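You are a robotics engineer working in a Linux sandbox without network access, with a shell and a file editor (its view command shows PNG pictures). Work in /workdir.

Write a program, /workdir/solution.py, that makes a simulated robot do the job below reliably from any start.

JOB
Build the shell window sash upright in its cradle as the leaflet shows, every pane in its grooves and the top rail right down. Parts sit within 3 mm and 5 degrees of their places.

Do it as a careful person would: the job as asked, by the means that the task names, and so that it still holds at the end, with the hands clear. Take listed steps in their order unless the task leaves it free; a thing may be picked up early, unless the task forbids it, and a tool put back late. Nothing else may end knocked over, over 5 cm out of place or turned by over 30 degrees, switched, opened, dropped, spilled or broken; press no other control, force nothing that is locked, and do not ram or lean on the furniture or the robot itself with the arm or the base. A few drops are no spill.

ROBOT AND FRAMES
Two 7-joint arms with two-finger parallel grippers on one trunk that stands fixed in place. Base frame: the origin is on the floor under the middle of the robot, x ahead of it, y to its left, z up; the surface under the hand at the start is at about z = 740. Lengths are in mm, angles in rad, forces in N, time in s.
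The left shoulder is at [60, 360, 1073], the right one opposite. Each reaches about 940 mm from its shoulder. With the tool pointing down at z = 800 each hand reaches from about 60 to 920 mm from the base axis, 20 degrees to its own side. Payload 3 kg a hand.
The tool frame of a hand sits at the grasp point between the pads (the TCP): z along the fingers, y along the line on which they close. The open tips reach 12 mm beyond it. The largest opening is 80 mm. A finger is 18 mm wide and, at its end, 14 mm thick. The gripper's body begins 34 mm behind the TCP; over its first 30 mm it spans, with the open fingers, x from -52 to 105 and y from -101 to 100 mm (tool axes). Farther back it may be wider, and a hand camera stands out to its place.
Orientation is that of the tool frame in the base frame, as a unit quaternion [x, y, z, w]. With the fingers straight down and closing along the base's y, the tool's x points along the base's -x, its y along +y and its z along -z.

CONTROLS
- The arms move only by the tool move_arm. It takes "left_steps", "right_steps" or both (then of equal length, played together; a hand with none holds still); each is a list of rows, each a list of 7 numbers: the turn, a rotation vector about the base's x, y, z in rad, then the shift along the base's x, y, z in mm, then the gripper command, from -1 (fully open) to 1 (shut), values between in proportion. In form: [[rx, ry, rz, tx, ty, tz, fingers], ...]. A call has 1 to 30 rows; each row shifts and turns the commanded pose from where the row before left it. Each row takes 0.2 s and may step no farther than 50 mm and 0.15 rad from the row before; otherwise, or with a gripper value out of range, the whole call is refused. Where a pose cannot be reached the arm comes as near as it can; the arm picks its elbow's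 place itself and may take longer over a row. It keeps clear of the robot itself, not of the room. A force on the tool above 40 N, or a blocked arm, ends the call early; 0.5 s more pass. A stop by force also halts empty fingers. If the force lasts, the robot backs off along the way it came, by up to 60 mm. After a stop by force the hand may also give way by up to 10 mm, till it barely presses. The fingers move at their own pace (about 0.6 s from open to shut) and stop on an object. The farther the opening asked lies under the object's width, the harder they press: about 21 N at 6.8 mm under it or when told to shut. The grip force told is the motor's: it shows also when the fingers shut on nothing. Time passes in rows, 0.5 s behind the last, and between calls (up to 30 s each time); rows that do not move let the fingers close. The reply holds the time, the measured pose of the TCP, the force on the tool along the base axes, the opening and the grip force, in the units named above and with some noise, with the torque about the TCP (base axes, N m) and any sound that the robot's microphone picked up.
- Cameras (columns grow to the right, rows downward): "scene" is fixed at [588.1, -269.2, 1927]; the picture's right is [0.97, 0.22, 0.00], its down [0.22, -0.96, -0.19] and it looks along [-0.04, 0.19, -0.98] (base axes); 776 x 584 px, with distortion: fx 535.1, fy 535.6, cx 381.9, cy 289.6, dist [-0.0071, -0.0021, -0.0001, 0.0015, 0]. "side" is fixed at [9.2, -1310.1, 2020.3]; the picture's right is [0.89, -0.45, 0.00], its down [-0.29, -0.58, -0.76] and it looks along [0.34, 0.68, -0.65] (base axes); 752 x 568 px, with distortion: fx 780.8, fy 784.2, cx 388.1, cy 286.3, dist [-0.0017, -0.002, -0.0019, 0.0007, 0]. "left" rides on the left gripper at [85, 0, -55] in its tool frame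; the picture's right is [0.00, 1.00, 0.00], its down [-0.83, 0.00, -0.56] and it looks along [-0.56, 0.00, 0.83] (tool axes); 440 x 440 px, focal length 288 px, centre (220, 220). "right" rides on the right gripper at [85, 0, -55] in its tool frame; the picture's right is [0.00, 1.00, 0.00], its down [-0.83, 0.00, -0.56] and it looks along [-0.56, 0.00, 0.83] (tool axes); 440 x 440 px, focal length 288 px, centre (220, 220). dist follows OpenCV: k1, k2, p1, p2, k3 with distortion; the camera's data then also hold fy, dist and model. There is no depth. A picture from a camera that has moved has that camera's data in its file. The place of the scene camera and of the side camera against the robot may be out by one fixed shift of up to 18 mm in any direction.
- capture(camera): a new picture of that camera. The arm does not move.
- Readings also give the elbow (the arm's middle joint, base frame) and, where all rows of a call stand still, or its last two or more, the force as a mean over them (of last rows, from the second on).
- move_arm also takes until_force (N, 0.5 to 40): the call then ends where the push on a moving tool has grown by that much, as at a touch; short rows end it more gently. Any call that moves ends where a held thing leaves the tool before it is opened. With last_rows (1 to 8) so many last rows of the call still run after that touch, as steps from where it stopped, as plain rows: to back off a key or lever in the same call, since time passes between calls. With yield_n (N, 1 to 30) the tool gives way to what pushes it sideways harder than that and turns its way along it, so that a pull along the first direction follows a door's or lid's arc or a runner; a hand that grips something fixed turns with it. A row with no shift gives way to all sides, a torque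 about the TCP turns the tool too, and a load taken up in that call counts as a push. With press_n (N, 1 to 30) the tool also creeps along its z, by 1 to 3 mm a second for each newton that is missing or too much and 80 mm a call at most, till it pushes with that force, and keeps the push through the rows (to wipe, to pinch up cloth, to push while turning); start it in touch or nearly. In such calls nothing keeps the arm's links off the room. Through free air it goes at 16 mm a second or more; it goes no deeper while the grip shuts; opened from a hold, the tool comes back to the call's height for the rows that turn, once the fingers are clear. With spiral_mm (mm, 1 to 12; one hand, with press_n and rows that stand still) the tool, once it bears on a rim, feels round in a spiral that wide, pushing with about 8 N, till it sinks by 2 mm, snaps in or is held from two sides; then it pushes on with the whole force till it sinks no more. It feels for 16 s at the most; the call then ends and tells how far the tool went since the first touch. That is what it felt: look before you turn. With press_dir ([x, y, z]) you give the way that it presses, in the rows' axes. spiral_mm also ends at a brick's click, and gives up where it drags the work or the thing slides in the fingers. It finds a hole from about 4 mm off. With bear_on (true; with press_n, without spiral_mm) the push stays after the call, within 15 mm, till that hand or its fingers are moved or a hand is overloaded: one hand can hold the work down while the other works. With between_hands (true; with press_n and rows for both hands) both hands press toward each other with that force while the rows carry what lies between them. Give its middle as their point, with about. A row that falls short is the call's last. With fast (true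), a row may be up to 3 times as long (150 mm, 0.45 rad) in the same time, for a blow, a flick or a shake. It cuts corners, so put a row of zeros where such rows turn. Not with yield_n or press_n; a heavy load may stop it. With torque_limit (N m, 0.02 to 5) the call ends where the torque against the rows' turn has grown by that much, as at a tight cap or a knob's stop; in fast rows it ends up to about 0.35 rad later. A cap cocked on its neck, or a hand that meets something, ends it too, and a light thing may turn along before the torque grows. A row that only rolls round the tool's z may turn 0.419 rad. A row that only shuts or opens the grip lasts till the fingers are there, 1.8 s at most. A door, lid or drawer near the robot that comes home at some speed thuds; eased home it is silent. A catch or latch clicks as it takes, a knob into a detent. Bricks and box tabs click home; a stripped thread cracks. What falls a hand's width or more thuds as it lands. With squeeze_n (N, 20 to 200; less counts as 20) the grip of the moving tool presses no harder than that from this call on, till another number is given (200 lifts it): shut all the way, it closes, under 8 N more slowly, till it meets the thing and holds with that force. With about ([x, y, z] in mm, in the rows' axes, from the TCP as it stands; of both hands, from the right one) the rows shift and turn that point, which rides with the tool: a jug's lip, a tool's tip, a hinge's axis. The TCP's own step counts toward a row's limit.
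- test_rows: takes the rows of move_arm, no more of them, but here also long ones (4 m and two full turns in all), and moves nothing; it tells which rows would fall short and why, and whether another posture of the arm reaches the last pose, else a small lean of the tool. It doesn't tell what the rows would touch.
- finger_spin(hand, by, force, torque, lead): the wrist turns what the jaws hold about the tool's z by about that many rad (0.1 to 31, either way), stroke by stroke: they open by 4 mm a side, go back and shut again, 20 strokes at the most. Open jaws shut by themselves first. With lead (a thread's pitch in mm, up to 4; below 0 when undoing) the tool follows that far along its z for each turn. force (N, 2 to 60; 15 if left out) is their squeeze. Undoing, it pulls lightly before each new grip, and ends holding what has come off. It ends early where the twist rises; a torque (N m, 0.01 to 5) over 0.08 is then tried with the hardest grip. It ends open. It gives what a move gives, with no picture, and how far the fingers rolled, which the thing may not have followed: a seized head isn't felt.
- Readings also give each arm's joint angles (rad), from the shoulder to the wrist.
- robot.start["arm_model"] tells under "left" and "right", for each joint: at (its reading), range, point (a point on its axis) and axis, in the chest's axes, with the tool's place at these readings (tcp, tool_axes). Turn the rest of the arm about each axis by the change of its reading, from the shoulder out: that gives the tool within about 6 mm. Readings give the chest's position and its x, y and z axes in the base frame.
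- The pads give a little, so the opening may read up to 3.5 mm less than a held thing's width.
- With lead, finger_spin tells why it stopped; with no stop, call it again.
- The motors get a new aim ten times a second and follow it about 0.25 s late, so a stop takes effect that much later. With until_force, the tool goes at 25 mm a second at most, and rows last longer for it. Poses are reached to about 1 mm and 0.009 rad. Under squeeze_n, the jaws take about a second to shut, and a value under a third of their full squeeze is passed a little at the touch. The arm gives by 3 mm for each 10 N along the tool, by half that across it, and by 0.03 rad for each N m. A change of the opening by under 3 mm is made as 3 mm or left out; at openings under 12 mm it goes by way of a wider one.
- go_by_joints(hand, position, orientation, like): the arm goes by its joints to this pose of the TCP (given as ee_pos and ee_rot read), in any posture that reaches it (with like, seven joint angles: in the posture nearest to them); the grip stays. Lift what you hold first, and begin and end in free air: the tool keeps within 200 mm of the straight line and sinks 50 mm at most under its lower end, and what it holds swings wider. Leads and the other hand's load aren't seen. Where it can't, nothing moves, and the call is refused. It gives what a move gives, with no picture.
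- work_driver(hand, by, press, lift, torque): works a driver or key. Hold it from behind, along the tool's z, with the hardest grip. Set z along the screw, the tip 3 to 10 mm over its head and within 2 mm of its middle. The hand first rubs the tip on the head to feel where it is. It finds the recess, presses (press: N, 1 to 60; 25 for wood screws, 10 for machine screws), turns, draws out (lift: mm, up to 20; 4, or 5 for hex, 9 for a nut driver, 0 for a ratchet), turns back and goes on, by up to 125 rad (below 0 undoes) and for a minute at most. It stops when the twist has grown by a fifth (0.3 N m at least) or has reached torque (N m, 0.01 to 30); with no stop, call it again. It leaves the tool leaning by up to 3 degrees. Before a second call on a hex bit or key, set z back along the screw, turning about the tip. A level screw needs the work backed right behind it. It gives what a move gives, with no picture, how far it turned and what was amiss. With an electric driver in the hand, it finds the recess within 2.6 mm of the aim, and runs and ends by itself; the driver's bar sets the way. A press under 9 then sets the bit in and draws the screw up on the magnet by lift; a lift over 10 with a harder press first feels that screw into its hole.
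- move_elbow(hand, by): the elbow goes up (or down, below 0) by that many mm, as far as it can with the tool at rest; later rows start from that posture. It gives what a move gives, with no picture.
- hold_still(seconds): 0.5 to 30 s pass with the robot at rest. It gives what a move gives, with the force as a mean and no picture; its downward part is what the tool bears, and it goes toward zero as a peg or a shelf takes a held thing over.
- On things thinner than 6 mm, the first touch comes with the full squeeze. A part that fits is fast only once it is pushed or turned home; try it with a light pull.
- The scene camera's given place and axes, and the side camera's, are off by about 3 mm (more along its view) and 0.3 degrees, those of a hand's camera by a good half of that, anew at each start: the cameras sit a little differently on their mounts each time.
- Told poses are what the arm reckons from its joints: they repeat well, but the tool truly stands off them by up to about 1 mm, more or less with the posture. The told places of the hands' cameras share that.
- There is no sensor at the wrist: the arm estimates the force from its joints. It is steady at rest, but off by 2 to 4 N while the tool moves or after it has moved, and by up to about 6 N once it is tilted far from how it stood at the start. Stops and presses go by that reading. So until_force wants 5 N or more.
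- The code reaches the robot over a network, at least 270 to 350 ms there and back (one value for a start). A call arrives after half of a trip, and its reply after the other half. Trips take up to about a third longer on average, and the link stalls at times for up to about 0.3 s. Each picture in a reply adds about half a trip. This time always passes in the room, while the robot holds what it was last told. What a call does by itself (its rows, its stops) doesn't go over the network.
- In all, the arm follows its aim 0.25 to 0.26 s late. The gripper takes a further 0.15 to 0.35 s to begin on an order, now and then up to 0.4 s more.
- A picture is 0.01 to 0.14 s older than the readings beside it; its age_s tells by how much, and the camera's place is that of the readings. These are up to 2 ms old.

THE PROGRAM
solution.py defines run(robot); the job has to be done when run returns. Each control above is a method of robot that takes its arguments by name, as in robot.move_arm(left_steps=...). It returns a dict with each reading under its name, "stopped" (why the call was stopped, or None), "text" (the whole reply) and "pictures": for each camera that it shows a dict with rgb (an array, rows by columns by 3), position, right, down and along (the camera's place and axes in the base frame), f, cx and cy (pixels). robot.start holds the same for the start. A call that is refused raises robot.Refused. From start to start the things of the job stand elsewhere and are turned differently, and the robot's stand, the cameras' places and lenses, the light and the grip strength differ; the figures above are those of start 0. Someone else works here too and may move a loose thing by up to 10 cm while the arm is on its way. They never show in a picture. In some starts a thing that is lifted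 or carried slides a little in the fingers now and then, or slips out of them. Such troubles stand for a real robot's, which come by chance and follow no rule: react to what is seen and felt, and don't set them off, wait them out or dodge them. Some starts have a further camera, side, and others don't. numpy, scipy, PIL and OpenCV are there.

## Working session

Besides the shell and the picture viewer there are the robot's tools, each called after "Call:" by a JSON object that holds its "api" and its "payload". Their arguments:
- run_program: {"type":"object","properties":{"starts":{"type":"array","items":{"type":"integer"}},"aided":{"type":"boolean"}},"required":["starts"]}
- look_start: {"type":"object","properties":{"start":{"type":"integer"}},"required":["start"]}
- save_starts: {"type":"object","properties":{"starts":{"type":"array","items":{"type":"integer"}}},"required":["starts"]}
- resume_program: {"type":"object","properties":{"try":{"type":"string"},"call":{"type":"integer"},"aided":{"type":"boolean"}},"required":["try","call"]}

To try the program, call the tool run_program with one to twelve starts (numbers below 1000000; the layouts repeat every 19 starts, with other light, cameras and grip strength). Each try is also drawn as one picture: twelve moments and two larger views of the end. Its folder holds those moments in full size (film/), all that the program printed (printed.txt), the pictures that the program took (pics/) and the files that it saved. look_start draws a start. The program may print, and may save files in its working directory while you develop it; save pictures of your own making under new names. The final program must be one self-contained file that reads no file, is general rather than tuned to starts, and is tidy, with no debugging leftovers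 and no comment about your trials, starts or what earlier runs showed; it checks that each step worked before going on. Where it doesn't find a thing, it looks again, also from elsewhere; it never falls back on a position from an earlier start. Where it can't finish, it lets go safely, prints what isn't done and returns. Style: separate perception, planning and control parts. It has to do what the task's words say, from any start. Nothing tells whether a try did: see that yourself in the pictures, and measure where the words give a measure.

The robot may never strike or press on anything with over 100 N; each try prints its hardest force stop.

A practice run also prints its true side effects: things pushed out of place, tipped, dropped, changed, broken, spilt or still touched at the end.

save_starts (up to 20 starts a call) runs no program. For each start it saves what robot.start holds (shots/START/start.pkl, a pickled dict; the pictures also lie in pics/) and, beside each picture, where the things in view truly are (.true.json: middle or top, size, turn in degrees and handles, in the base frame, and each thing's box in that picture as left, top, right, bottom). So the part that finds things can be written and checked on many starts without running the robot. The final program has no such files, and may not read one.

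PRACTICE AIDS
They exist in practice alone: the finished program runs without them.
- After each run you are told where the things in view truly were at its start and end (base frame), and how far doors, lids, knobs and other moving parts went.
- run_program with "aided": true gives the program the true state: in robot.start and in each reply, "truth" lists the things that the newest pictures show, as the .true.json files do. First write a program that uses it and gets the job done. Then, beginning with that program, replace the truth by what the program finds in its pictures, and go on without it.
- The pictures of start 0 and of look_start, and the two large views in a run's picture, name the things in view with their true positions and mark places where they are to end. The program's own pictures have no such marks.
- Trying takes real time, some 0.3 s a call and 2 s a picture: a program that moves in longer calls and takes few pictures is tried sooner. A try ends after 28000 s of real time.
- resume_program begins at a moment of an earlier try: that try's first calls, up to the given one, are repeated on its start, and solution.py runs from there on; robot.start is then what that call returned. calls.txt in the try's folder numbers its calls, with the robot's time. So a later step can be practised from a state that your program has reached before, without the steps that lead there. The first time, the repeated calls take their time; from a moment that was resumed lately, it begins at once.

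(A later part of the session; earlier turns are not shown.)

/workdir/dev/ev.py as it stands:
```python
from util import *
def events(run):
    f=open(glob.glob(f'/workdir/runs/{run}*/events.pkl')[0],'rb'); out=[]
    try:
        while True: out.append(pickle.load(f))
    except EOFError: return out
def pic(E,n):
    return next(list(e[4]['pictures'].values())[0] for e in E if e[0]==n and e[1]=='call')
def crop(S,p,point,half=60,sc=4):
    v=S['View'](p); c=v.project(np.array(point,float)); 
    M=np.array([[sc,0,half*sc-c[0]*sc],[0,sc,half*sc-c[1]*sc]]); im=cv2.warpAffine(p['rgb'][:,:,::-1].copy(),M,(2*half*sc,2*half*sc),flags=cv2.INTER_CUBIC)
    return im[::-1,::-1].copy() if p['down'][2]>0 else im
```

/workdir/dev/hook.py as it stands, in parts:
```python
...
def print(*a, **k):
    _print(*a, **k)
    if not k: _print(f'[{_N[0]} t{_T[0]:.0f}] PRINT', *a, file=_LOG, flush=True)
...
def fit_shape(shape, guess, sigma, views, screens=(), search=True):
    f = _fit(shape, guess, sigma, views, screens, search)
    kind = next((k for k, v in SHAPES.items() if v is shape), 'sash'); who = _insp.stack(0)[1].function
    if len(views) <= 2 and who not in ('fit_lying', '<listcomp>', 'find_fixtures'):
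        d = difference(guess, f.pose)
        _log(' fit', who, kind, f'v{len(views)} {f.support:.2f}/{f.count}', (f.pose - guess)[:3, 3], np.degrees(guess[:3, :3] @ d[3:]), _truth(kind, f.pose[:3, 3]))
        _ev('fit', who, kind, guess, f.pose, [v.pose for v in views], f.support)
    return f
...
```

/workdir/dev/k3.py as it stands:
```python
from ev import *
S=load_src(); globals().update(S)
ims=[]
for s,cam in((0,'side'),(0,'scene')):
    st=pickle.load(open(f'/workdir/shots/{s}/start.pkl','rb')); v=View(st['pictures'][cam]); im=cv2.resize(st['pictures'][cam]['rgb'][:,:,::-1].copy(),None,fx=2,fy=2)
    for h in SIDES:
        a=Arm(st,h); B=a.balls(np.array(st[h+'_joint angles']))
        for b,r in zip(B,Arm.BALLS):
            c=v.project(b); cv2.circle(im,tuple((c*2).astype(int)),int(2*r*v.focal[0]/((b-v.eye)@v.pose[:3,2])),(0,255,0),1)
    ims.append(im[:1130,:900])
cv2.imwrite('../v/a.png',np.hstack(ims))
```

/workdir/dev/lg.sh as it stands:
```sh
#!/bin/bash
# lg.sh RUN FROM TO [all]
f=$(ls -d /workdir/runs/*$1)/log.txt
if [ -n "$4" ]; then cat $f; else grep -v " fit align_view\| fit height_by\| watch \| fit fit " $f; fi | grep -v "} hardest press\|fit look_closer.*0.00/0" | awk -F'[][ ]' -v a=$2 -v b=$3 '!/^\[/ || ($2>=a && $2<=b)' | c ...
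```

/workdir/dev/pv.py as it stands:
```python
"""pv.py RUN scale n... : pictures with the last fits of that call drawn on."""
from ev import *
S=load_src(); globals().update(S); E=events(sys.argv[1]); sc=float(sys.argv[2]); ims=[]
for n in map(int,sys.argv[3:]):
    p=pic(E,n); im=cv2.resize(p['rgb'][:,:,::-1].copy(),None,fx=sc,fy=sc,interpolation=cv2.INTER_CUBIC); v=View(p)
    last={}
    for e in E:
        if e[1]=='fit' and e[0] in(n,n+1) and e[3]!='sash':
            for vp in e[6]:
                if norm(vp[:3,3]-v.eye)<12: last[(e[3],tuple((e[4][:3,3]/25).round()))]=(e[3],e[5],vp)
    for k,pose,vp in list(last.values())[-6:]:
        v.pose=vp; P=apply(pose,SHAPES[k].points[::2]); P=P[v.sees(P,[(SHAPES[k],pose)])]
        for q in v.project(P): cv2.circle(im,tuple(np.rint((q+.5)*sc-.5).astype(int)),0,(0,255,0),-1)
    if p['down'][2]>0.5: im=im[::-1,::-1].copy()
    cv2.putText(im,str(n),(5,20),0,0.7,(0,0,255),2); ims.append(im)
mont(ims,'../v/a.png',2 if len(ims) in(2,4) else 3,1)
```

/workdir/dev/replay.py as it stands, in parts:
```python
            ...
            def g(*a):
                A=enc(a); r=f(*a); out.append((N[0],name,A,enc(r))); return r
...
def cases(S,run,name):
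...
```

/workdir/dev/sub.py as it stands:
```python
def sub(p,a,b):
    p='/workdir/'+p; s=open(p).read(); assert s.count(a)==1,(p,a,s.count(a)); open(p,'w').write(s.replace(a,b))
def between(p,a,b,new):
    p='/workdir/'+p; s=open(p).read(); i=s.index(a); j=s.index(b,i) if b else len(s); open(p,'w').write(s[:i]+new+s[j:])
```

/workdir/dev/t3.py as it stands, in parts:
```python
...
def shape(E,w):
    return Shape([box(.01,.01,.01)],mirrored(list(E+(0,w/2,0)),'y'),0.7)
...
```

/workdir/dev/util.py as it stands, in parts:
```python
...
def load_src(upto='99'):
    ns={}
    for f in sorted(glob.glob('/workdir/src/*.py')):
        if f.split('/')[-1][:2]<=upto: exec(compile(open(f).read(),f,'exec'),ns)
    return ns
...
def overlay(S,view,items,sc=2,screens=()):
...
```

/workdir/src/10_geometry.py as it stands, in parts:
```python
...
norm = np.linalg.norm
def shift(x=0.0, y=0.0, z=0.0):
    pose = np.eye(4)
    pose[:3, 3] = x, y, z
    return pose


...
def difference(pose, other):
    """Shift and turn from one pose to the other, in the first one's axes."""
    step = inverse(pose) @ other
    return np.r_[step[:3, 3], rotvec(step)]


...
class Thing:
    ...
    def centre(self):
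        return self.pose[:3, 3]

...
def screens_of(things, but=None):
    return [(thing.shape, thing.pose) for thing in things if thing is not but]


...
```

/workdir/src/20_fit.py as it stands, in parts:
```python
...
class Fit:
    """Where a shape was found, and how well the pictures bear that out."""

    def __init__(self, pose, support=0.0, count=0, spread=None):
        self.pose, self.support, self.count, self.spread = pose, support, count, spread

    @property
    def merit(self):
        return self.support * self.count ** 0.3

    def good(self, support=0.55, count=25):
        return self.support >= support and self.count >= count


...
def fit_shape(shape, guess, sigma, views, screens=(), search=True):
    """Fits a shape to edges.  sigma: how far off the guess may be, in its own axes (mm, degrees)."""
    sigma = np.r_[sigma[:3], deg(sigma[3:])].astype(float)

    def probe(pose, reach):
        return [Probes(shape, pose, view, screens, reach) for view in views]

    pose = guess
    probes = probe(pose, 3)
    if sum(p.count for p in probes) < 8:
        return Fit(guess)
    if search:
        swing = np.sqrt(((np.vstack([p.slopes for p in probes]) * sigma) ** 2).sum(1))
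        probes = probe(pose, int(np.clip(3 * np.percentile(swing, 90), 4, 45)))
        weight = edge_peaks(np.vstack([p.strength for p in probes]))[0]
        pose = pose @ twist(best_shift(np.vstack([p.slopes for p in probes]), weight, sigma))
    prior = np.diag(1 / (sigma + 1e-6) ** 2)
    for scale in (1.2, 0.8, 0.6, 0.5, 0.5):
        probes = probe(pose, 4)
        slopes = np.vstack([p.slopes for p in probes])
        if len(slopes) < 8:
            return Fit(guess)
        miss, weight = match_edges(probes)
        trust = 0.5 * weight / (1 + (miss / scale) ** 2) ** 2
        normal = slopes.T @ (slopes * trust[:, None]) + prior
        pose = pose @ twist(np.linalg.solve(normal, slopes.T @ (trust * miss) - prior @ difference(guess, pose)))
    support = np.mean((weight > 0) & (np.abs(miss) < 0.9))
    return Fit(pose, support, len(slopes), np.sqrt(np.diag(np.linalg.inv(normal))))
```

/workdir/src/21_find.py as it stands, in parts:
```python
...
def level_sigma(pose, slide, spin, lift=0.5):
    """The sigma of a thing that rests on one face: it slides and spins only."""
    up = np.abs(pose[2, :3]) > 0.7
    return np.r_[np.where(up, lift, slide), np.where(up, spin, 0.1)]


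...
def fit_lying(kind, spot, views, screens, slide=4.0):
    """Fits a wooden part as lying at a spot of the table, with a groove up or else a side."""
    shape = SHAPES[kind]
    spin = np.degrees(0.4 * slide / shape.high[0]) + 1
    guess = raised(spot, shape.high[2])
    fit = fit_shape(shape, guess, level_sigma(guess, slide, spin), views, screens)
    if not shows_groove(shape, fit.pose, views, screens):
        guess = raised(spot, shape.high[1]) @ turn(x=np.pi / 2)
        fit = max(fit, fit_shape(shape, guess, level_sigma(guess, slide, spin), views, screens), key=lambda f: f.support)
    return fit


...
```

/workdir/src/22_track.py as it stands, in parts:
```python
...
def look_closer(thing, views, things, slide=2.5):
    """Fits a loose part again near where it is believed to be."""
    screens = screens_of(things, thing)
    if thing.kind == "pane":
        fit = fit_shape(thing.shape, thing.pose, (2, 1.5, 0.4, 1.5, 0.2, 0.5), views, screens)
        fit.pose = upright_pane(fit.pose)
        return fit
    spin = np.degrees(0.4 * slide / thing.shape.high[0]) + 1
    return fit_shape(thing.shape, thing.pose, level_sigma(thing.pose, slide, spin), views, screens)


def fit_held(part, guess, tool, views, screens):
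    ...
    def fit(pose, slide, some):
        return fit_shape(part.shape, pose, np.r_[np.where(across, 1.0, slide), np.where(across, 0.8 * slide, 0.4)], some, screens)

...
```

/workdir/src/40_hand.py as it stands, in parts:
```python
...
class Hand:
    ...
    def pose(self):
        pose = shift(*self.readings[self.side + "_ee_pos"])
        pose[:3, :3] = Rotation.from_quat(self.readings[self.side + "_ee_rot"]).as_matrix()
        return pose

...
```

```bash
cd /workdir && dev/lg.sh 009_start33 10 120 | cut -c1-220
```

```text
[15 t25] stock leaflet[877. -33. 740.] cradle[633. -50. 740.] rack[613. 319. 740.] rail[739. -82. 755.] rail[558. -63. 754.] stile[ 534. -499.  753.] stile[ 726. -436.  753.] 
[15 t25] == bottom rail right from [738.7 -82.2 754.6] tilt 0 cost 3.3 lift 0.0 open 52 cpu 10 wall 32
[17 t40]  fit look_closer rail v1 0.96/542 [-0.2 -1.1  0.5] [-0.  -0.   0.2] 
[19 t44]  feel 9 [ 0.4  0.3 -0.4] [ 0.1 -0.1 -0.1] F [0.3, 3.3, 0.4]
[20 t46]  fingers 26.0 21.0
[21 t49] move_arm {} stopped in row 7 (right hand): the held thing left the tool; the commanded pose is now the measured one
[24 t56]  fit look_closer rail v1 1.00/512 [-0.2  0.4  0.1] [0.  0.  0.1] 
[24 t56]  fit look_closer stile v1 0.85/20 [ 0.1  0.3 -0. ] [-0.   0.  -0.1] 
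[24 t56]  fit look_closer mullion v1 0.86/49 [ 2.4  0.3 -0.1] [ 0.  -0.   0.1] 
[24 t56]  fit look_closer mullion v1 0.95/38 [-0. -0.  0.] [-0.  -0.   0.3] 
[24 t56]  fit look_closer bar v1 0.93/87 [0.1 0.3 0. ] [-0.  -0.  -0.1] 
[24 t56]  fit look_closer bar v1 0.69/103 [ 1.6 -0.2  0. ] [-0.   0.   1.9] 
[24 t56]  fit look_closer bar v1 0.87/70 [0.  0.7 0. ] [ 0.  -0.   0.4] 
[24 t56] stock leaflet[877. -33. 740.] cradle[633. -50. 740.] rack[613. 319. 740.] rail[558. -63. 755.] stile[ 534. -499.  753.] stile[ 726. -436.  753.] mullion[ 362. -235.  
[24 t56] == bottom rail right from [771.1 -89.9 754. ] tilt 0 cost 7.6 lift 0.0 open 52 cpu 12 wall 49
[26 t63]  fit look_closer rail v1 0.84/550 [-0.6 -0.5  0.7] [-0.  -0.   0.1] 
[28 t67]  feel 9 [ 0.2 -0.3  0.5] [ 0.1  0.2 -0. ] F [-0.5, 1.8, 0.9]
[29 t69]  fingers 25.8 20.9
[34 t82] move_arm {'until_force': 12} stopped in row 11 (right hand): the force on the tool changed by as much as was asked; the commanded pose now 
[34 t82]  feel 12 [ 0.5 -0.2  9.9] [0.1 0.2 0.2] F [-1.3, 0.0, 0.9]
[39 t88]  height bottom rail 17.5
[39 t88] PRESS bottom rail 17.52193210419921
[43 t99] move_arm {'until_force': 20} stopped in row 6 (left hand): the force on the tool changed by as much as was asked; the commanded pose now li
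[43 t99]  feel 20 [-0.1  0.3 24. ] [0.3 0.  0. ] F [0.3, 0.5, 0.9]
[49 t116] move_arm {'until_force': 20} stopped in row 8 (right hand): the force on the tool changed by as much as was asked; the commanded pose now l
[49 t116]  feel 20 [ 0.4  0.5 10. ] [ 0.  -0.1 -0.1] F [0.3, 2.4, 0.7]
[53 t123] move_arm {'until_force': 20} stopped in row 7 (right hand): the force on the tool changed by as much as was asked; the commanded pose now l
[53 t123]  feel 20 [-0.2 -0.  19.3] [ 0.5 -0.1  0.3] F [-0.1, -0.6, 1.6]
[59 t134]  height bottom rail 18.2
[59 t134] PRESS bottom rail 18.153928640127333
[64 t148] move_arm {'until_force': 20} stopped in row 7 (left hand): the force on the tool changed by as much as was asked; the commanded pose now li
[64 t148]  feel 20 [ 0.2 -0.4 23.8] [ 0.1 -0.1 -0.1] F [0.0, 0.0, 2.7]
[69 t163] move_arm {'until_force': 20} stopped in row 9 (right hand): the force on the tool changed by as much as was asked; the commanded pose now l
[69 t163]  feel 20 [-0.4 -0.4  9.9] [ 0.  -0.1  0. ] F [-1.1, 0.8, 0.1]
[73 t171] move_arm {'until_force': 20} stopped in row 8 (right hand): the force on the tool changed by as much as was asked; the commanded pose now l
[73 t171]  feel 20 [-0.2  0.4 19.3] [ 0.3 -0.1 -0. ] F [-0.2, 2.7, 1.9]
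[79 t181]  height bottom rail 18.2
[79 t181] == aside rail to [423.4 -49.7 754.6] right from [557.6 -62.6 754.6] tilt 0 cost 7.8 lift 0.0 open 52 cpu 20 wall 126
[82 t196]  fit look_closer rail v1 0.97/548 [-0.2 -0.8  0.4] [-0.  -0.   0.1] 
[84 t200]  feel 9 [-0.5  0.1 -0.7] [-0.1 -0.4 -0.1] F [0.7, 0.4, 1.1]
[85 t202]  fingers 25.8 20.6
[87 t207]  feel 8 [ 0.  -0.1  0.6] [ 0.   0.2 -0.1] F [-0.1, 0.2, 0.1]
[89 t210] == aside bar to [493.4 -49.7 747.2] right from [ 799.7 -115.1  747.2] tilt 0 cost 4.1 lift 0.0 open 80 cpu 21 wall 143
[93 t229]  fit look_closer bar v1 1.00/250 [-0.9 -1.1 -0.1] [0.  0.  1.4] 
[95 t233]  feel 9 [-0.3  0.2  0.6] [-0.1  0.1 -0. ] F [1.2, 1.7, 0.3]
[96 t235]  fingers 64.6 20.6
[98 t242] move_arm {'until_force': 8} stopped in row 10 (right hand): the force on the tool changed by as much as was asked; the commanded pose now 
[98 t242]  feel 8 [-0.1  0.2  2.1] [ 0.5 -0.1 -0.1] F [-1.0, 2.3, 1.4]
[100 t245] == drag mullion to [ 839.  -396.4  748.1] right from [ 867.3 -368.1  748.1] tilt 15 cost 0.0 lift 0.0 open 30 cpu 22 wall 163
[102 t253]  fit look_closer mullion v1 0.99/659 [-0.6 -1.   0.1] [-0.  -0.   0.2] 
[103 t255]  fingers 0.0 16.2
[105 t258] move_arm {'until_force': 7} stopped in row 5 (right hand): the force on the tool changed by as much as was asked; the commanded pose now l
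[105 t258]  feel 7 [-0.3 -0.3  6.5] [0.2 0.2 0.1] F [0.8, -2.3, -0.2]
[110 t266]  fit look_closer stile v1 0.94/62 [ 0.4 -0.3 -0. ] [-0.  0.  0.] 
[110 t266]  fit look_closer stile v1 1.00/161 [ 0.  -0.8  0. ] [-0.  -0.   0.1] 
[110 t266]  fit look_closer mullion v1 0.98/155 [1.6 1.5 0. ] [ 0.  -0.  -0.3] 
[110 t266]  fit look_closer mullion v1 0.86/153 [-0.2 -0.7  0. ] [ 0.  -0.  -0.1] 
[110 t266]  fit look_closer bar v1 1.00/107 [-0.6 -0.5  0. ] [ 0.  -0.   0.2] 
[110 t266] stock leaflet[877. -33. 740.] cradle[633. -50. 740.] rack[613. 319. 740.] stile[ 534. -499.  753.] stile[ 726. -436.  753.] mullion[ 362. -235.  748.] mullion[ 842.
[110 t266] == stile 1 right from [ 534.2 -499.   753.3] tilt 45 cost 1.1 lift 0.0 open 52 cpu 23 wall 174
[112 t272]  fit look_closer stile v1 1.00/464 [-0.8  0.6  0.2] [ 0.   0.  -0.1] 
[114 t276]  feel 9 [-0.5 -0.6 -0.5] [0. 0. 0.] F [-1.3, 2.8, 0.0]
[115 t278]  fingers 26.0 21.0
[120 t292] move_arm {'until_force': 12} stopped in row 4 (right hand): the force on the tool changed by as much as was asked; the commanded pose now l
[120 t292]  feel 12 [ 0.7  0.3 45.3] [ 0.   0.1 -0.3] F [-1.6, 2.1, -0.2]
```

```bash
cd /workdir/dev && python k3.py && cp ../v/a.png ../v/k3.png && python pv.py 009_start33 1.2 17 24 26 33
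```

```text
(no output)
```

View /workdir/v/k3.png

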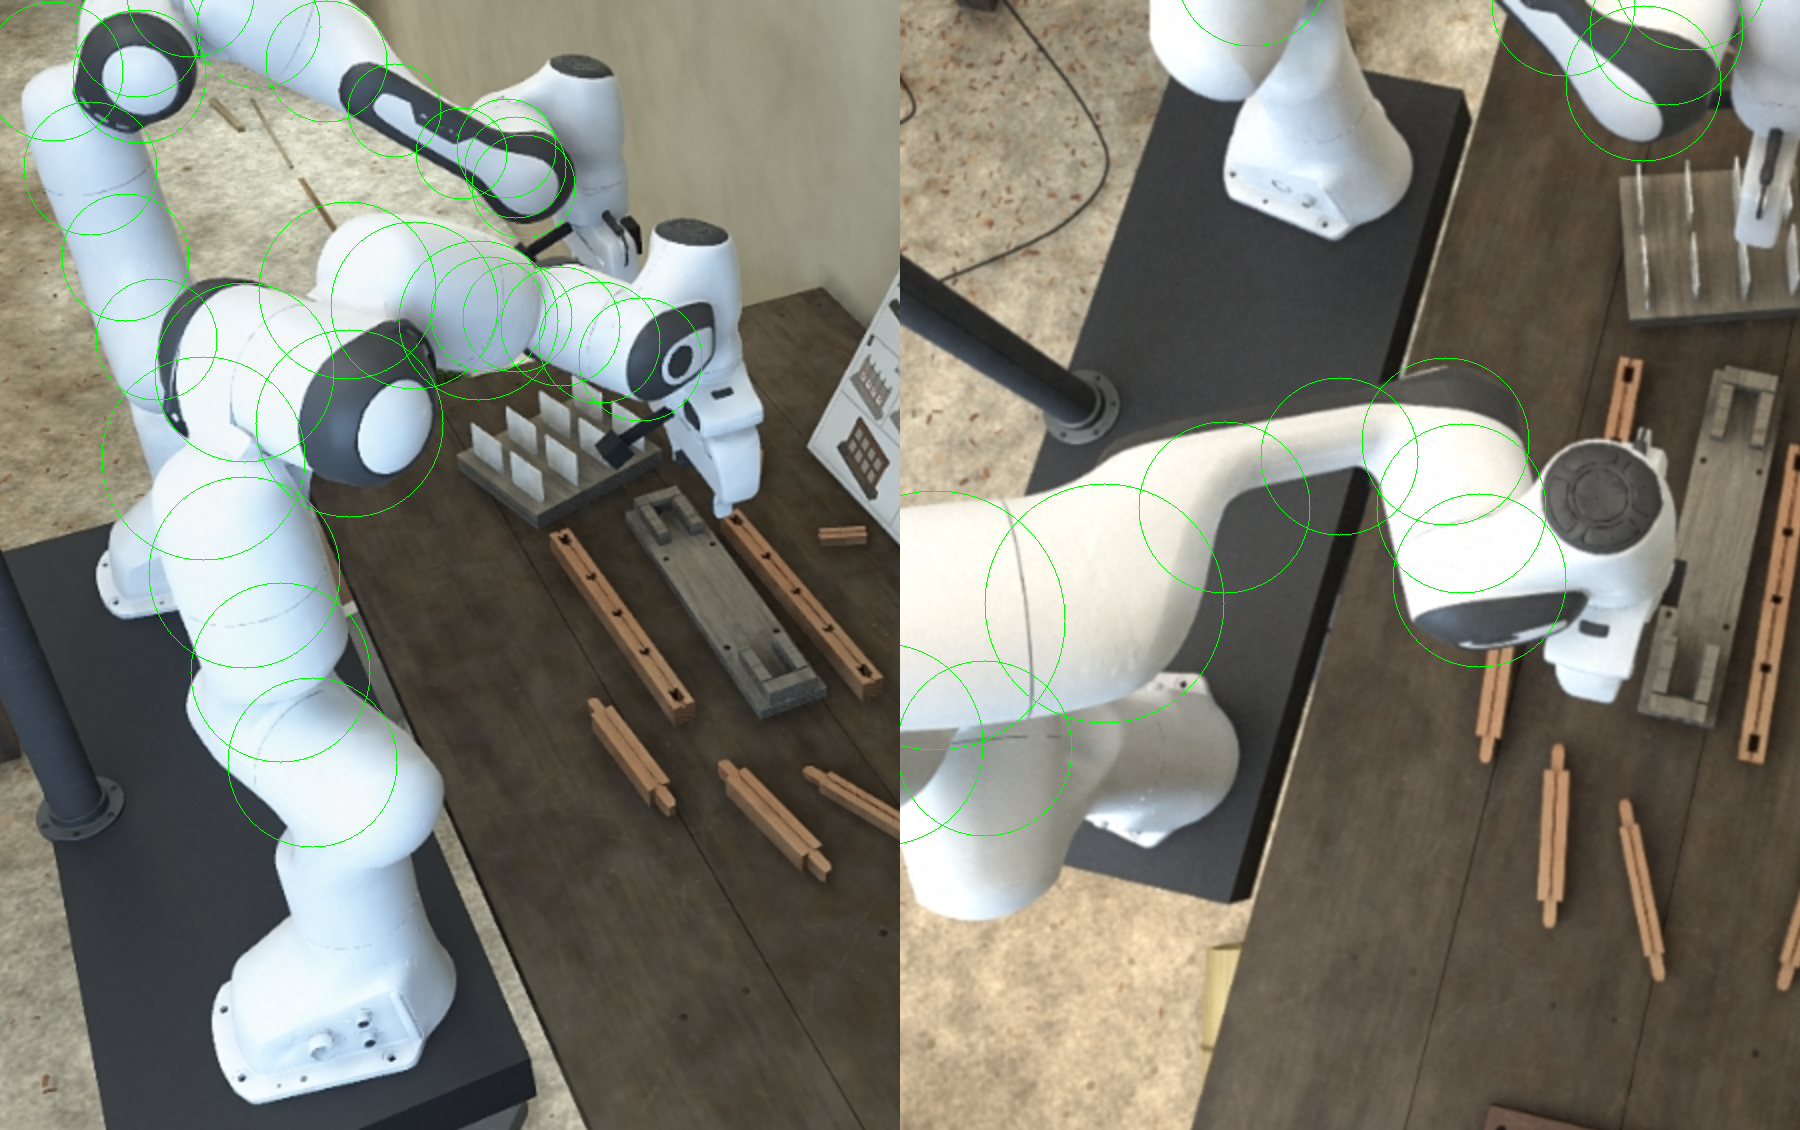

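View /workdir/v/a.png

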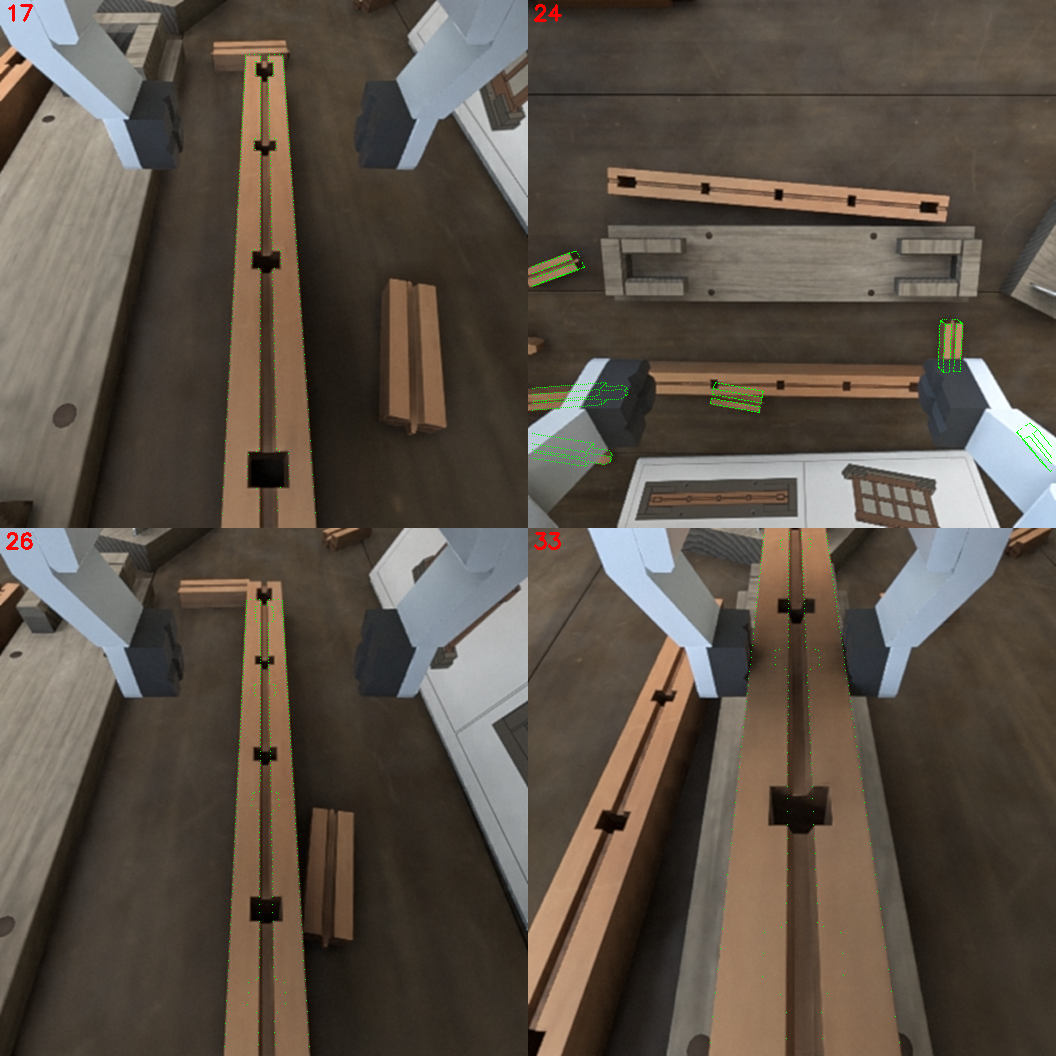

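```bash
cd /workdir && for r in 008_start4 009_start20 009_start24 009_start26; do echo $r; grep -h "== \| feel 12\| height " runs/$r/log.txt | grep -v "fit height" | awk '/==/{n=$4" "$5" "$6} /feel 12/{printf "%s: ", n; for(i=5;i<=8;i++) printf "%s ", $i} / height /{printf " h=%s\n", $NF}' | cut -c1-120; done
```

```text
008_start4
bottom rail right: [-0. 0. 1.8] [-0.5  h=0.1
stile 1 right: [0.3 0.2 1.8] [-0.  h=0.9
stile 2 left: [-0.3 0.2 2.4] [-0.3  h=0.1
mullion 1 right: [0.5 0.5 1.8] [-0.2  h=0.4
mullion 2 right: [-0.2 0.2 1.4] [  h=-0.2
mullion 3 right: [ 0.5 -0.3 0.1]  h=0.2
lower pane 1: [0.4 0.1 0.1] [-0.2  h=2.0
 h=2.1
lower pane 2: [0.2 0.5 0.4] [-0.1  h=-0.4
lower pane 3: [-0.1 -0.2 0.3] [0.1  h=0.9
lower pane 4: [ 0. -0.2 0.3]  h=1.0
short bar 1: [-0.1 -0.2 -0.3] [-0.2  h=-0.5
short bar 2: [-0.1 -0.1 -0.2] [  h=-0.1
short bar 3: [0.1 0.5 0.3] [  h=21.1
 h=-0.1
short bar 4: [ 0.6 -0.2 0.4]  h=25.7
upper pane 1: [0.1 0.2 0.7] [-0.  h=20.0
 h=0.2
upper pane 2: [ 0. -0.5 0.8]  h=39.2
 h=1.0
upper pane 3: [0.2 0.4 1. ]  h=38.9
 h=0.3
upper pane 4: [0.4 0.2 1. ]  h=12.1
 h=-0.3
top rail right: [0.6 0.1 1.9] [-0.1  h=0.2
009_start20
bottom rail right: [0.5 0. 1.6] [-0.9  h=0.2
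stile 1 right: [0.3 0.2 1.6] [-0.1  h=-0.1
stile 2 left: [0.9 0.2 1.8] [  h=0.2
mullion 1 right: [ 0. -0.2 1.2]  h=-0.0
mullion 2 right: [ 0.4 -0. 1.1]  h=0.1
mullion 3 right: [0.4 0.5 0.1] [-0.  h=-0.3
lower pane 1: [ 0.1 -0.2 -0.  h=0.0
009_start24
bottom rail right: [ 0.1 -0.2 1.4]  h=0.1
stile 1 right: [ 1.2 -0.1 0.6]  h=-0.2
stile 2 left: [0.1 0.2 1.7] [-0.2  h=0.5
mullion 1 right: [ 0.8 -0.2 0.8]  h=-0.3
mullion 2 right: [ 0.8 -0.1 1.4]  h=-0.2
mullion 3 right: [ 0.7 0.3 -0.  h=-0.3
lower pane 1: [ 0.5 0.1 -0.2]  h=0.0
lower pane 2: [-0.2 -0.7 0.4] [0.  h=0.0
lower pane 3: [ 0.4 -0.1 0.6]  h=0.0
lower pane 4: [ 0.8 -0.5 0.3]  h=0.0
short bar 1: [-0.2 -0. 0.1] [  h=-0.1
short bar 2: [-0. -0.1 -0.2] [0.1  h=-0.5
short bar 3: [0.5 0.4 0. ]  h=0.0
short bar 4: [0.3 0.1 0.1] [  h=0.0
upper pane 1: [ 0.5 -0.1 1.  h=0.0
upper pane 2: [0.8 0. 0.7] [-0.1  h=0.0
upper pane 3: [ 0.4 -0.5 0.6]  h=0.0
upper pane 4: [0.3 0.1 0.7] [-0.1  h=0.0
top rail right: [0.1 0.3 1.7] [  h=0.1
009_start26
bottom rail right: [0.1 0.6 1.9] [-0.1  h=0.1
stile 1 right: [ 0.2 -0.3 1.2]  h=-0.3
stile 2 left: [ 0.5 -0.3 1.3]  h=0.4
mullion 1 right: [ 0.1 -0.3 2.1]  h=0.2
mullion 2 right: [0.6 0.4 1.9] [0.2  h=0.3
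mullion 3 right: [-0. 0.3 -0.3] [-0.2  h=0.4
lower pane 1: [ 0.3 -0.1 0.2]  h=0.0
lower pane 2: [-0. 0.6 0.2] [-0.1  h=0.0
lower pane 3: [ 0.3 0.2 -0.  h=0.0
lower pane 4: [ 0.4 0.4 -0.4]  h=0.0
short bar 1: [ 0.4 -0.2 14.9] short bar 1: [-0.3 0.1 0.4] [0.1  h=-0.8
short bar 2: [ 1. -0.2 17.8] short bar 2: [ 0.6 0.1 16.1] short bar 2: [ 0.8 -0.2 17.5] short bar 2: [0.2 0.8 4.9] [  h=
short bar 3: [ 0.1 0.9 18.2] short bar 3: [ 0.7 0.2 11.9] short bar 3: [-0.5 -0. -1. ]  h=0.1
short bar 4: [-0.4 0.3 -0. ]  h=-0.3
upper pane 1: [-0.1 -0.5 1.2] [  h=0.0
upper pane 2: [0.9 0.1 1. ]  h=0.0
upper pane 3: [1.1 0.3 1.5] [  h=0.0
upper pane 4: [0. 0. 1.4] [-0.2  h=0.0
top rail right: [0. 0.6 2.5] [  h=0.2
```

```bash
cd /workdir/dev && cat > /tmp/e.py <<'EOF'
from sub import *
sub('src/20_fit.py','''    """Where a shape was found, and how well the pictures bear that out."""

    def __init__(self, pose, support=0.0, count=0, spread=None):
        self.pose, self.support, self.count, self.spread = pose, support, count, spread
''','''    """Where a shape was found, and the share of its probes that lie on edges: of all, and of those across its length."""

    def __init__(self, pose, support=0.0, count=0, crosswise=0.0):
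        self.pose, self.support, self.count, self.crosswise = pose, support, count, crosswise
''')
sub('src/20_fit.py','''    support = np.mean((weight > 0) & (np.abs(miss) < 0.9))
    return Fit(pose, support, len(slopes), np.sqrt(np.diag(np.linalg.inv(normal))))
''','''    hits = (weight > 0) & (np.abs(miss) < 0.9)
    across = np.abs(slopes[:, 0]) > 0.3 * norm(slopes[:, :3], axis=1)
    f = Fit(pose, hits.mean(), len(hits), (hits[across].sum() + 1) / (across.sum() + 2)); f.n = across.sum()
    return f
''')
EOF
python /tmp/e.py; cat > x1.py <<'EOF'
from replay import *
S=load_src(); globals().update(S)
import collections
for run in sys.argv[1:]:
    for name in('look_closer','fit_held'):
        o=collections.defaultdict(list)
        for n,A,r in cases(S,run,name):
            f=S[name](*A)
            if f.count>=20: o[A[0].kind].append(f'{n}:{f.support:.2f}/{f.crosswise:.2f}/{f.n}')
        for k,v in o.items(): print(run[4:],name,k,' '.join(v))
EOF
OMP_NUM_THREADS=1 python x1.py 009_start33 009_start26 009_start24
```

```text
Traceback (most recent call last):
  File "/tmp/e.py", line 1, in <module>
    from sub import *
ModuleNotFoundError: No module named 'sub'
Traceback (most recent call last):
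  File "/workdir/dev/x1.py", line 9, in <module>
    if f.count>=20: o[A[0].kind].append(f'{n}:{f.support:.2f}/{f.crosswise:.2f}/{f.n}')
                                                               ^^^^^^^^^^^
AttributeError: 'Fit' object has no attribute 'crosswise'
```

```bash
cd /workdir/dev && cp /tmp/e.py e.py && python e.py && OMP_NUM_THREADS=1 python x1.py 009_start33 009_start26 009_start24
```

```text
start33 look_closer rail 17:0.96/0.55/31 24:1.00/0.88/22 26:0.84/0.17/34 82:0.97/0.60/33 380:0.97/0.89/17
start33 look_closer stile 24:0.85/0.75/14 110:0.94/0.83/16 110:1.00/0.96/25 112:1.00/0.96/43 163:0.99/0.97/30 163:0.94/0.97/28 165:0.99/0.91/44 217:0.99/0.84/35 217:0.95/0.85/25 219:0.99/0.94/45 272:0.98/0.81/34 272:0.96/0.88/23 274:0.99/0.94/45 325:0.99/0.94/30 325:0.95/0.93/27 329:0.99/0.94/46 380:1.00/0.97/27 380:0.98/0.93/25 382:0.99/0.94/45
start33 look_closer mullion 24:0.86/0.57/5 24:0.95/0.50/0 102:0.99/0.95/58 110:0.98/0.93/13 110:0.86/0.96/22 163:0.81/0.78/16 163:0.91/0.79/17 163:0.99/0.92/11 217:0.97/0.92/22 217:0.95/0.95/19 272:0.97/0.92/22 272:0.94/0.88/22 325:0.79/0.68/20 325:0.90/0.77/20 325:0.97/0.86/12 380:0.80/0.80/13 380:0.91/0.79/17 380:0.96/0.85/18
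start33 look_closer bar 24:0.93/0.80/8 24:0.69/0.75/10 24:0.87/0.36/9 93:1.00/0.96/26 110:1.00/0.86/5 163:0.93/0.83/4 217:0.98/0.73/9 272:0.95/0.57/12 325:0.96/0.82/9 380:0.99/0.90/8
start33 fit_held rail 33:0.76/0.33/62
start33 fit_held stile 119:0.95/0.89/34 124:0.96/0.94/32 129:0.96/0.91/42 134:0.97/0.91/30 139:0.97/0.88/30 144:0.96/0.90/46 149:0.96/0.94/33 154:0.96/0.95/35 172:0.99/0.94/33 177:0.97/0.85/32 182:0.96/0.88/38 187:0.97/0.91/32 192:0.98/0.97/35 197:0.97/0.96/47 202:0.94/0.87/37 207:0.96/0.92/37 227:0.97/0.97/28 232:0.97/0.85/32 237:0.97/0.92/37 242:0.99/0.95/35 247:0.97/0.88/31 252:0.98/0.95/42 257:0.96/0.89/34 262:0.94/0.97/35 281:0.96/0.86/35 286:0.93/0.84/36 291:0.95/0.89/45 296:0.96/0.89/34 301:0.96/0.86/34 306:0.98/0.96/47 311:0.99/0.97/34 316:0.94/0.97/35 336:0.99/0.94/30 341:0.93/0.89/33 346:0.97/0.93/38 351:0.98/0.97/32 356:0.96/0.86/35 361:0.97/0.91/41 366:0.95/0.88/32 371:0.92/0.86/34 390:0.97/0.92/35 395:0.98/0.93/39 400:0.97/0.92/48 405:0.95/0.86/41 410:0.97/0.93/41 415:0.94/0.80/52 420:0.96/0.97/34 425:0.95/0.86/42
start26 look_closer rail 17:1.00/0.97/33 30:1.00/0.97/28 43:0.83/0.87/28 47:1.00/0.97/32 436:1.00/0.97/34
start26 look_closer stile 43:0.78/0.85/24 43:0.83/0.70/18 86:1.00/0.98/43 102:0.98/0.90/56 114:1.00/0.98/44
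start26 look_closer mullion 43:0.84/0.73/13 43:0.71/0.55/9 130:0.99/0.97/34 149:1.00/0.97/34 164:0.03/0.16/41 169:0.99/0.95/58 177:0.91/0.95/17 179:0.99/0.93/42 188:1.00/0.95/37
start26 look_closer bar 43:0.96/0.60/3 43:0.91/0.90/8 43:0.85/0.89/7 43:0.74/0.50/10 57:0.99/0.95/20 66:0.97/0.88/23 77:0.97/0.84/29 266:0.99/0.94/31 285:0.98/0.94/30 318:0.99/0.90/28 343:0.98/0.89/26 356:1.00/0.97/31
start26 look_closer pane 202:0.90/0.50/0 218:0.98/0.50/0 234:1.00/0.50/0 251:1.00/0.50/0 369:0.93/0.50/0 386:0.86/0.50/0 402:0.98/0.50/0 419:1.00/0.50/0
start26 fit_held rail 24:0.93/0.73/62 443:0.99/0.96/21
start26 fit_held stile 94:0.93/0.85/37 123:0.94/0.92/35
start26 fit_held mullion 141:0.96/0.97/31 157:0.97/0.95/18 196:0.95/0.90/19
start26 fit_held pane 210:0.90/0.93/58 227:0.89/0.88/56 243:0.85/0.81/51 259:0.95/0.93/52 377:0.79/0.77/46 395:0.89/0.95/54 411:0.81/0.71/50 427:0.86/0.84/53
start26 fit_held bar 273:0.87/0.85/51 278:0.83/0.67/53 293:0.86/0.77/55 298:0.87/0.76/60 303:0.87/0.79/56 308:0.82/0.66/56 325:0.89/0.73/57 330:0.85/0.74/56 335:0.87/0.76/65 363:0.87/0.75/55
start24 look_closer rail 17:0.99/0.91/32 30:0.99/0.77/33 36:0.99/0.90/27 40:0.99/0.81/29 394:0.96/0.37/33
start24 look_closer stile 36:0.96/0.86/27 36:0.96/0.73/24 68:1.00/0.98/47 82:0.99/0.96/52 92:0.96/0.96/22 98:1.00/0.96/45 108:0.34/0.09/20 110:0.96/0.90/61 120:1.00/0.98/46
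start24 look_closer bar 36:0.93/0.70/18 36:1.00/0.89/7 58:0.99/0.90/37 66:0.84/0.22/7 66:0.92/0.75/10 249:0.99/0.94/30 264:0.97/0.94/34 280:1.00/0.97/27 291:1.00/0.97/30 305:1.00/0.97/29 315:0.98/0.87/29
start24 look_closer mullion 49:1.00/0.95/35 66:1.00/0.89/16 66:0.99/0.92/22 92:0.99/0.92/22 92:1.00/0.95/20 108:0.98/0.89/17 108:1.00/0.95/20 138:1.00/0.92/37 154:0.98/0.79/37 169:1.00/0.94/33
start24 look_closer pane 188:0.98/0.50/0 201:0.97/0.50/0 217:1.00/0.50/0 233:0.98/0.50/0 330:1.00/0.50/0 345:1.00/0.50/0 361:1.00/0.67/1 379:1.00/0.50/0
start24 fit_held rail 24:0.92/0.83/58 401:0.99/0.96/22
start24 fit_held stile 75:0.99/0.97/32 129:0.80/0.88/46
start24 fit_held mullion 146:0.97/0.96/24 161:0.93/0.93/25 177:0.97/0.96/21
start24 fit_held pane 195:0.76/0.77/54 211:0.87/0.83/58 225:0.74/0.70/58 240:0.87/0.76/57 337:0.76/0.81/50 353:0.74/0.71/49 369:0.79/0.74/51 386:0.89/0.81/52
start24 fit_held bar 256:0.95/0.89/60 272:0.92/0.86/63 298:0.88/0.84/62 322:0.86/0.70/62
```

```bash
cd /workdir/dev && cat > x2.py <<'EOF'
from replay import *
S=load_src(); globals().update(S)
ims=[]
for run,N in(('009_start24',394),('009_start33',17),('009_start33',26)):
    for n,A,r in cases(S,run,'look_closer'):
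        if n==N and A[0].kind=='rail':
            f=look_closer(*A); im=overlay(S,A[1][0],[(A[0].shape,f.pose)],3,screens_of(A[2],A[0])); ims.append(im[::-1,::-1][:,450:870].copy())
            print(n,[(x,round((g:=fit_shape(A[0].shape,f.pose@shift(x),level_sigma(f.pose,3,1),A[1],screens_of(A[2],A[0]))).crosswise,2),round(g.support,2),round(difference(f.pose,g.pose)[0],1)) for x in range(-32,33,8)])
cv2.imwrite('../v/a.png',np.hstack(ims))
EOF
python x2.py | sed 's/np.float64//g'
```

```text
394 [(-32, (0.23), (0.84), (-30.6)), (-24, (0.1), (0.85), (-22.8)), (-16, (0.15), (0.84), (-14.0)), (-8, (0.19), (0.85), (-9.0)), (0, (0.32), (0.95), (-0.9)), (8, (0.37), (0.96), (0.0)), (16, (0.09), (0.81), (16.0)), (24, (0.09), (0.81), (24.6)), (32, (0.03), (0.8), (32.0))]
17 [(-32, (0.26), (0.85), (-30.6)), (-24, (0.22), (0.85), (-21.7)), (-16, (0.06), (0.85), (-16.6)), (-8, (0.57), (0.96), (-2.6)), (0, (0.48), (0.96), (-0.2)), (8, (0.42), (0.86), (8.4)), (16, (0.17), (0.82), (17.6)), (24, (0.27), (0.82), (21.5)), (32, (0.17), (0.82), (30.9))]
26 [(-32, (0.03), (0.85), (-32.0)), (-24, (0.04), (0.85), (-24.0)), (-16, (0.03), (0.84), (-16.0)), (-8, (0.03), (0.82), (-8.0)), (0, (0.25), (0.83), (-1.3)), (8, (0.22), (0.84), (7.9)), (16, (0.19), (0.87), (18.1)), (24, (0.51), (0.96), (26.0)), (32, (0.74), (0.98), (27.9))]
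```

View /workdir/v/a.png

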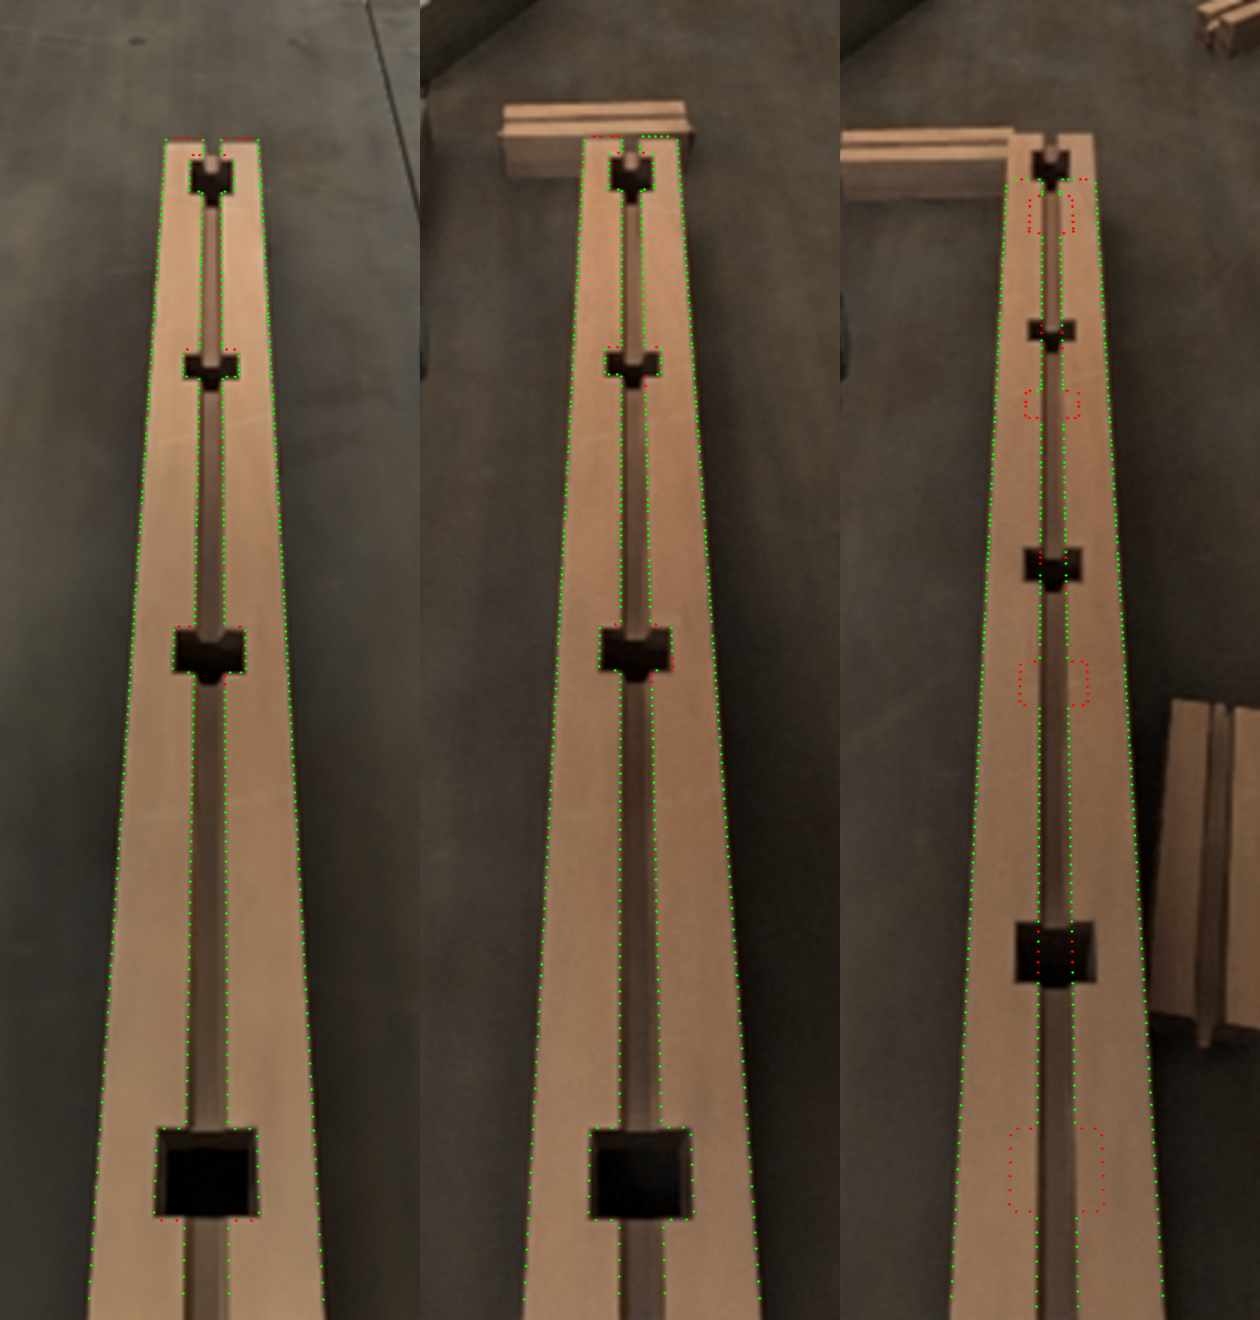

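```bash
cd /workdir/dev && cat > e.py <<'EOF'
from sub import *
sub('src/20_fit.py','''    hits = (weight > 0) & (np.abs(miss) < 0.9)
    across = np.abs(slopes[:, 0]) > 0.3 * norm(slopes[:, :3], axis=1)
    f = Fit(pose, hits.mean(), len(hits), (hits[across].sum() + 1) / (across.sum() + 2)); f.n = across.sum()
    return f
''','''    miss = np.where(weight > 0, np.abs(miss), np.inf)
    across = miss[np.abs(slopes[:, 0]) > 0.3 * norm(slopes[:, :3], axis=1)]
    return Fit(pose, np.mean(miss < 0.9), len(miss), (np.sum(across < 1.8) + 2) / (len(across) + 3))


def fit_along(shape, guess, sigma, views, screens):
    """Fits a part whose long edges match wherever it is slid along itself; if only they do, it is slid."""
    fits = [fit_shape(shape, guess, sigma, views, screens)]
    if fits[0].support > 0.5 and fits[0].crosswise < 0.6:
        reach = min(0.5 * shape.high[0], 48)
        fits += [fit_shape(shape, fits[0].pose @ shift(x), np.r_[3, np.minimum(sigma[1:], 1)], views, screens)
                 for by in np.arange(8, reach + 1, 8) for x in (by, -by)]
    return max(fits, key=lambda fit: fit.support + 0.3 * fit.crosswise)
''')
sub('src/20_fit.py','return self.support >= support and self.count >= count','return self.support >= support and self.count >= count and self.crosswise > 0.4')
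sub('src/21_find.py','''    fit = fit_shape(shape, guess, level_sigma(guess, slide, spin), views, screens)
    if not''','''    fit = fit_along(shape, guess, level_sigma(guess, slide, spin), views, screens)
    if not''')
sub('src/21_find.py','fit = max(fit, fit_shape(shape, guess, level','fit = max(fit, fit_along(shape, guess, level')
sub('src/22_track.py','return fit_shape(thing.shape, thing.pose, level_sigma','return fit_along(thing.shape, thing.pose, level_sigma')
sub('src/22_track.py','''        return fit_shape(part.shape, pose, np.r_[np.where(across, 1.0, slide), np.where(across, 0.8 * slide, 0.4)], some, screens)''',
'''        sigma = np.r_[np.where(across, 1.0, slide), np.where(across, 0.8 * slide, 0.4)]
        return (fit_shape if part.kind == "pane" else fit_along)(part.shape, pose, sigma, some, screens)''')
EOF
python e.py; cat > x1.py <<'EOF'
from replay import *
S=load_src(); globals().update(S)
import collections,time
for run in sys.argv[1:]:
    for name in('look_closer','fit_held','height_above','find_wood'):
        o=[];k=0;t=time.time()
        for n,A,r in cases(S,run,name):
            f=S[name](*A);k+=1
            if name=='height_above':
                if (f is None)!=(r is None) or (f is not None and abs(f-r)>1): o.append(f'{n}:{A[0].kind} {r}->{f}')
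            elif name=='find_wood':
                o+=[f'{n}:new {a.kind}{a.centre.round()}' for a in f if not any(a.kind==b.kind and norm(a.centre-b.centre)<2 for b in r)]
                o+=[f'{n}:old {a.kind}{a.centre.round()}' for a in r if not any(a.kind==b.kind and norm(a.centre-b.centre)<2 for b in f)]
            elif f.count>=20 and (f.crosswise<0.6 or norm((f.pose-r[0])[:3,3])>1): o.append(f'{n}:{A[0].kind} {f.support:.2f}/{f.crosswise:.2f}/{f.count} d{norm((f.pose-r[0])[:3,3]):.0f}')
        print(run[4:],name,k,f'{time.time()-t:.0f}s',' | '.join(o))
EOF
export OMP_NUM_THREADS=1; python x1.py 009_start33 009_start26 > /tmp/a.txt & python x1.py 009_start24 009_start20; wait; cat /tmp/a.txt; grep -n "other arm\|leant" ../runs/009_start2[04]/log.txt | cut -c1-330 | head
```

```text
start24 look_closer 66 3s 66:bar 0.88/0.82/73 d16 | 108:stile 0.34/0.17/261 d0
start24 fit_held 19 4s 
start24 height_above 20 3s 
start24 find_wood 5 6s 
start20 look_closer 40 2s 
start20 fit_held 7 2s 
start20 height_above 7 1s 
start20 find_wood 5 7s 
start33 look_closer 81 5s 24:bar 0.89/0.71/64 d6 | 26:rail 0.98/0.97/576 d28
start33 fit_held 49 13s 33:rail 0.89/0.92/700 d29
start33 height_above 6 1s 
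start33 find_wood 8 16s 24:new rail[772.  14. 754.] | 24:old rail[771. -90. 754.]
start26 look_closer 50 3s 43:mullion 0.71/0.58/28 d0 | 164:mullion 0.03/0.25/430 d0
start26 fit_held 25 5s 
start26 height_above 19 3s 
start26 find_wood 4 7s 
../runs/009_start20/log.txt:77:[90 t235] move_arm {} the right forearm leant on something, up to 19 N
../runs/009_start20/log.txt:79:[92 t237] move_arm {} the right forearm leant on something, up to 47 N|hardest press of base, trunk or arm so far: 33 N|stopped in row 3 (right hand): the arm was blocked (forearm on something outside); the commanded pose is now t
../runs/009_start20/log.txt:80:[93 t242] move_arm {} the right forearm leant on something, up to 8 N|hardest press of base, trunk or arm so far: 33 N
../runs/009_start20/log.txt:81:[94 t247] move_arm {} the right forearm leant on something, up to 7 N|hardest press of base, trunk or arm so far: 33 N
../runs/009_start20/log.txt:91:[96 t252] move_arm {} the right forearm leant on something, up to 26 N|hardest press of base, trunk or arm so far: 33 N|stopped in row 19 (right hand): the arm was blocked; the commanded pose is now the measured one
../runs/009_start20/log.txt:92:[97 t257] move_arm {} the right forearm leant on something, up to 6 N|hardest press of base, trunk or arm so far: 33 N
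../runs/009_start20/log.txt:126:[113 t300] move_arm {} the right forearm leant on something, up to 24 N|hardest press of base, trunk or arm so far: 33 N|stopped in row 23 (right hand): the arm was blocked; the commanded pose is now the measured one
../runs/009_start20/log.txt:127:[114 t306] move_arm {} the right forearm leant on something, up to 7 N|hardest press of base, trunk or arm so far: 33 N
../runs/009_start20/log.txt:128:[115 t310] move_arm {} the right forearm leant on something, up to 4 N|hardest press of base, trunk or arm so far: 33 N
../runs/009_start24/log.txt:21:[32 t80] move_arm {'until_force': 9} right hand out of reach, approached as far as the arm can: row 1 (row 1: the arm would meet the other arm; sho
```

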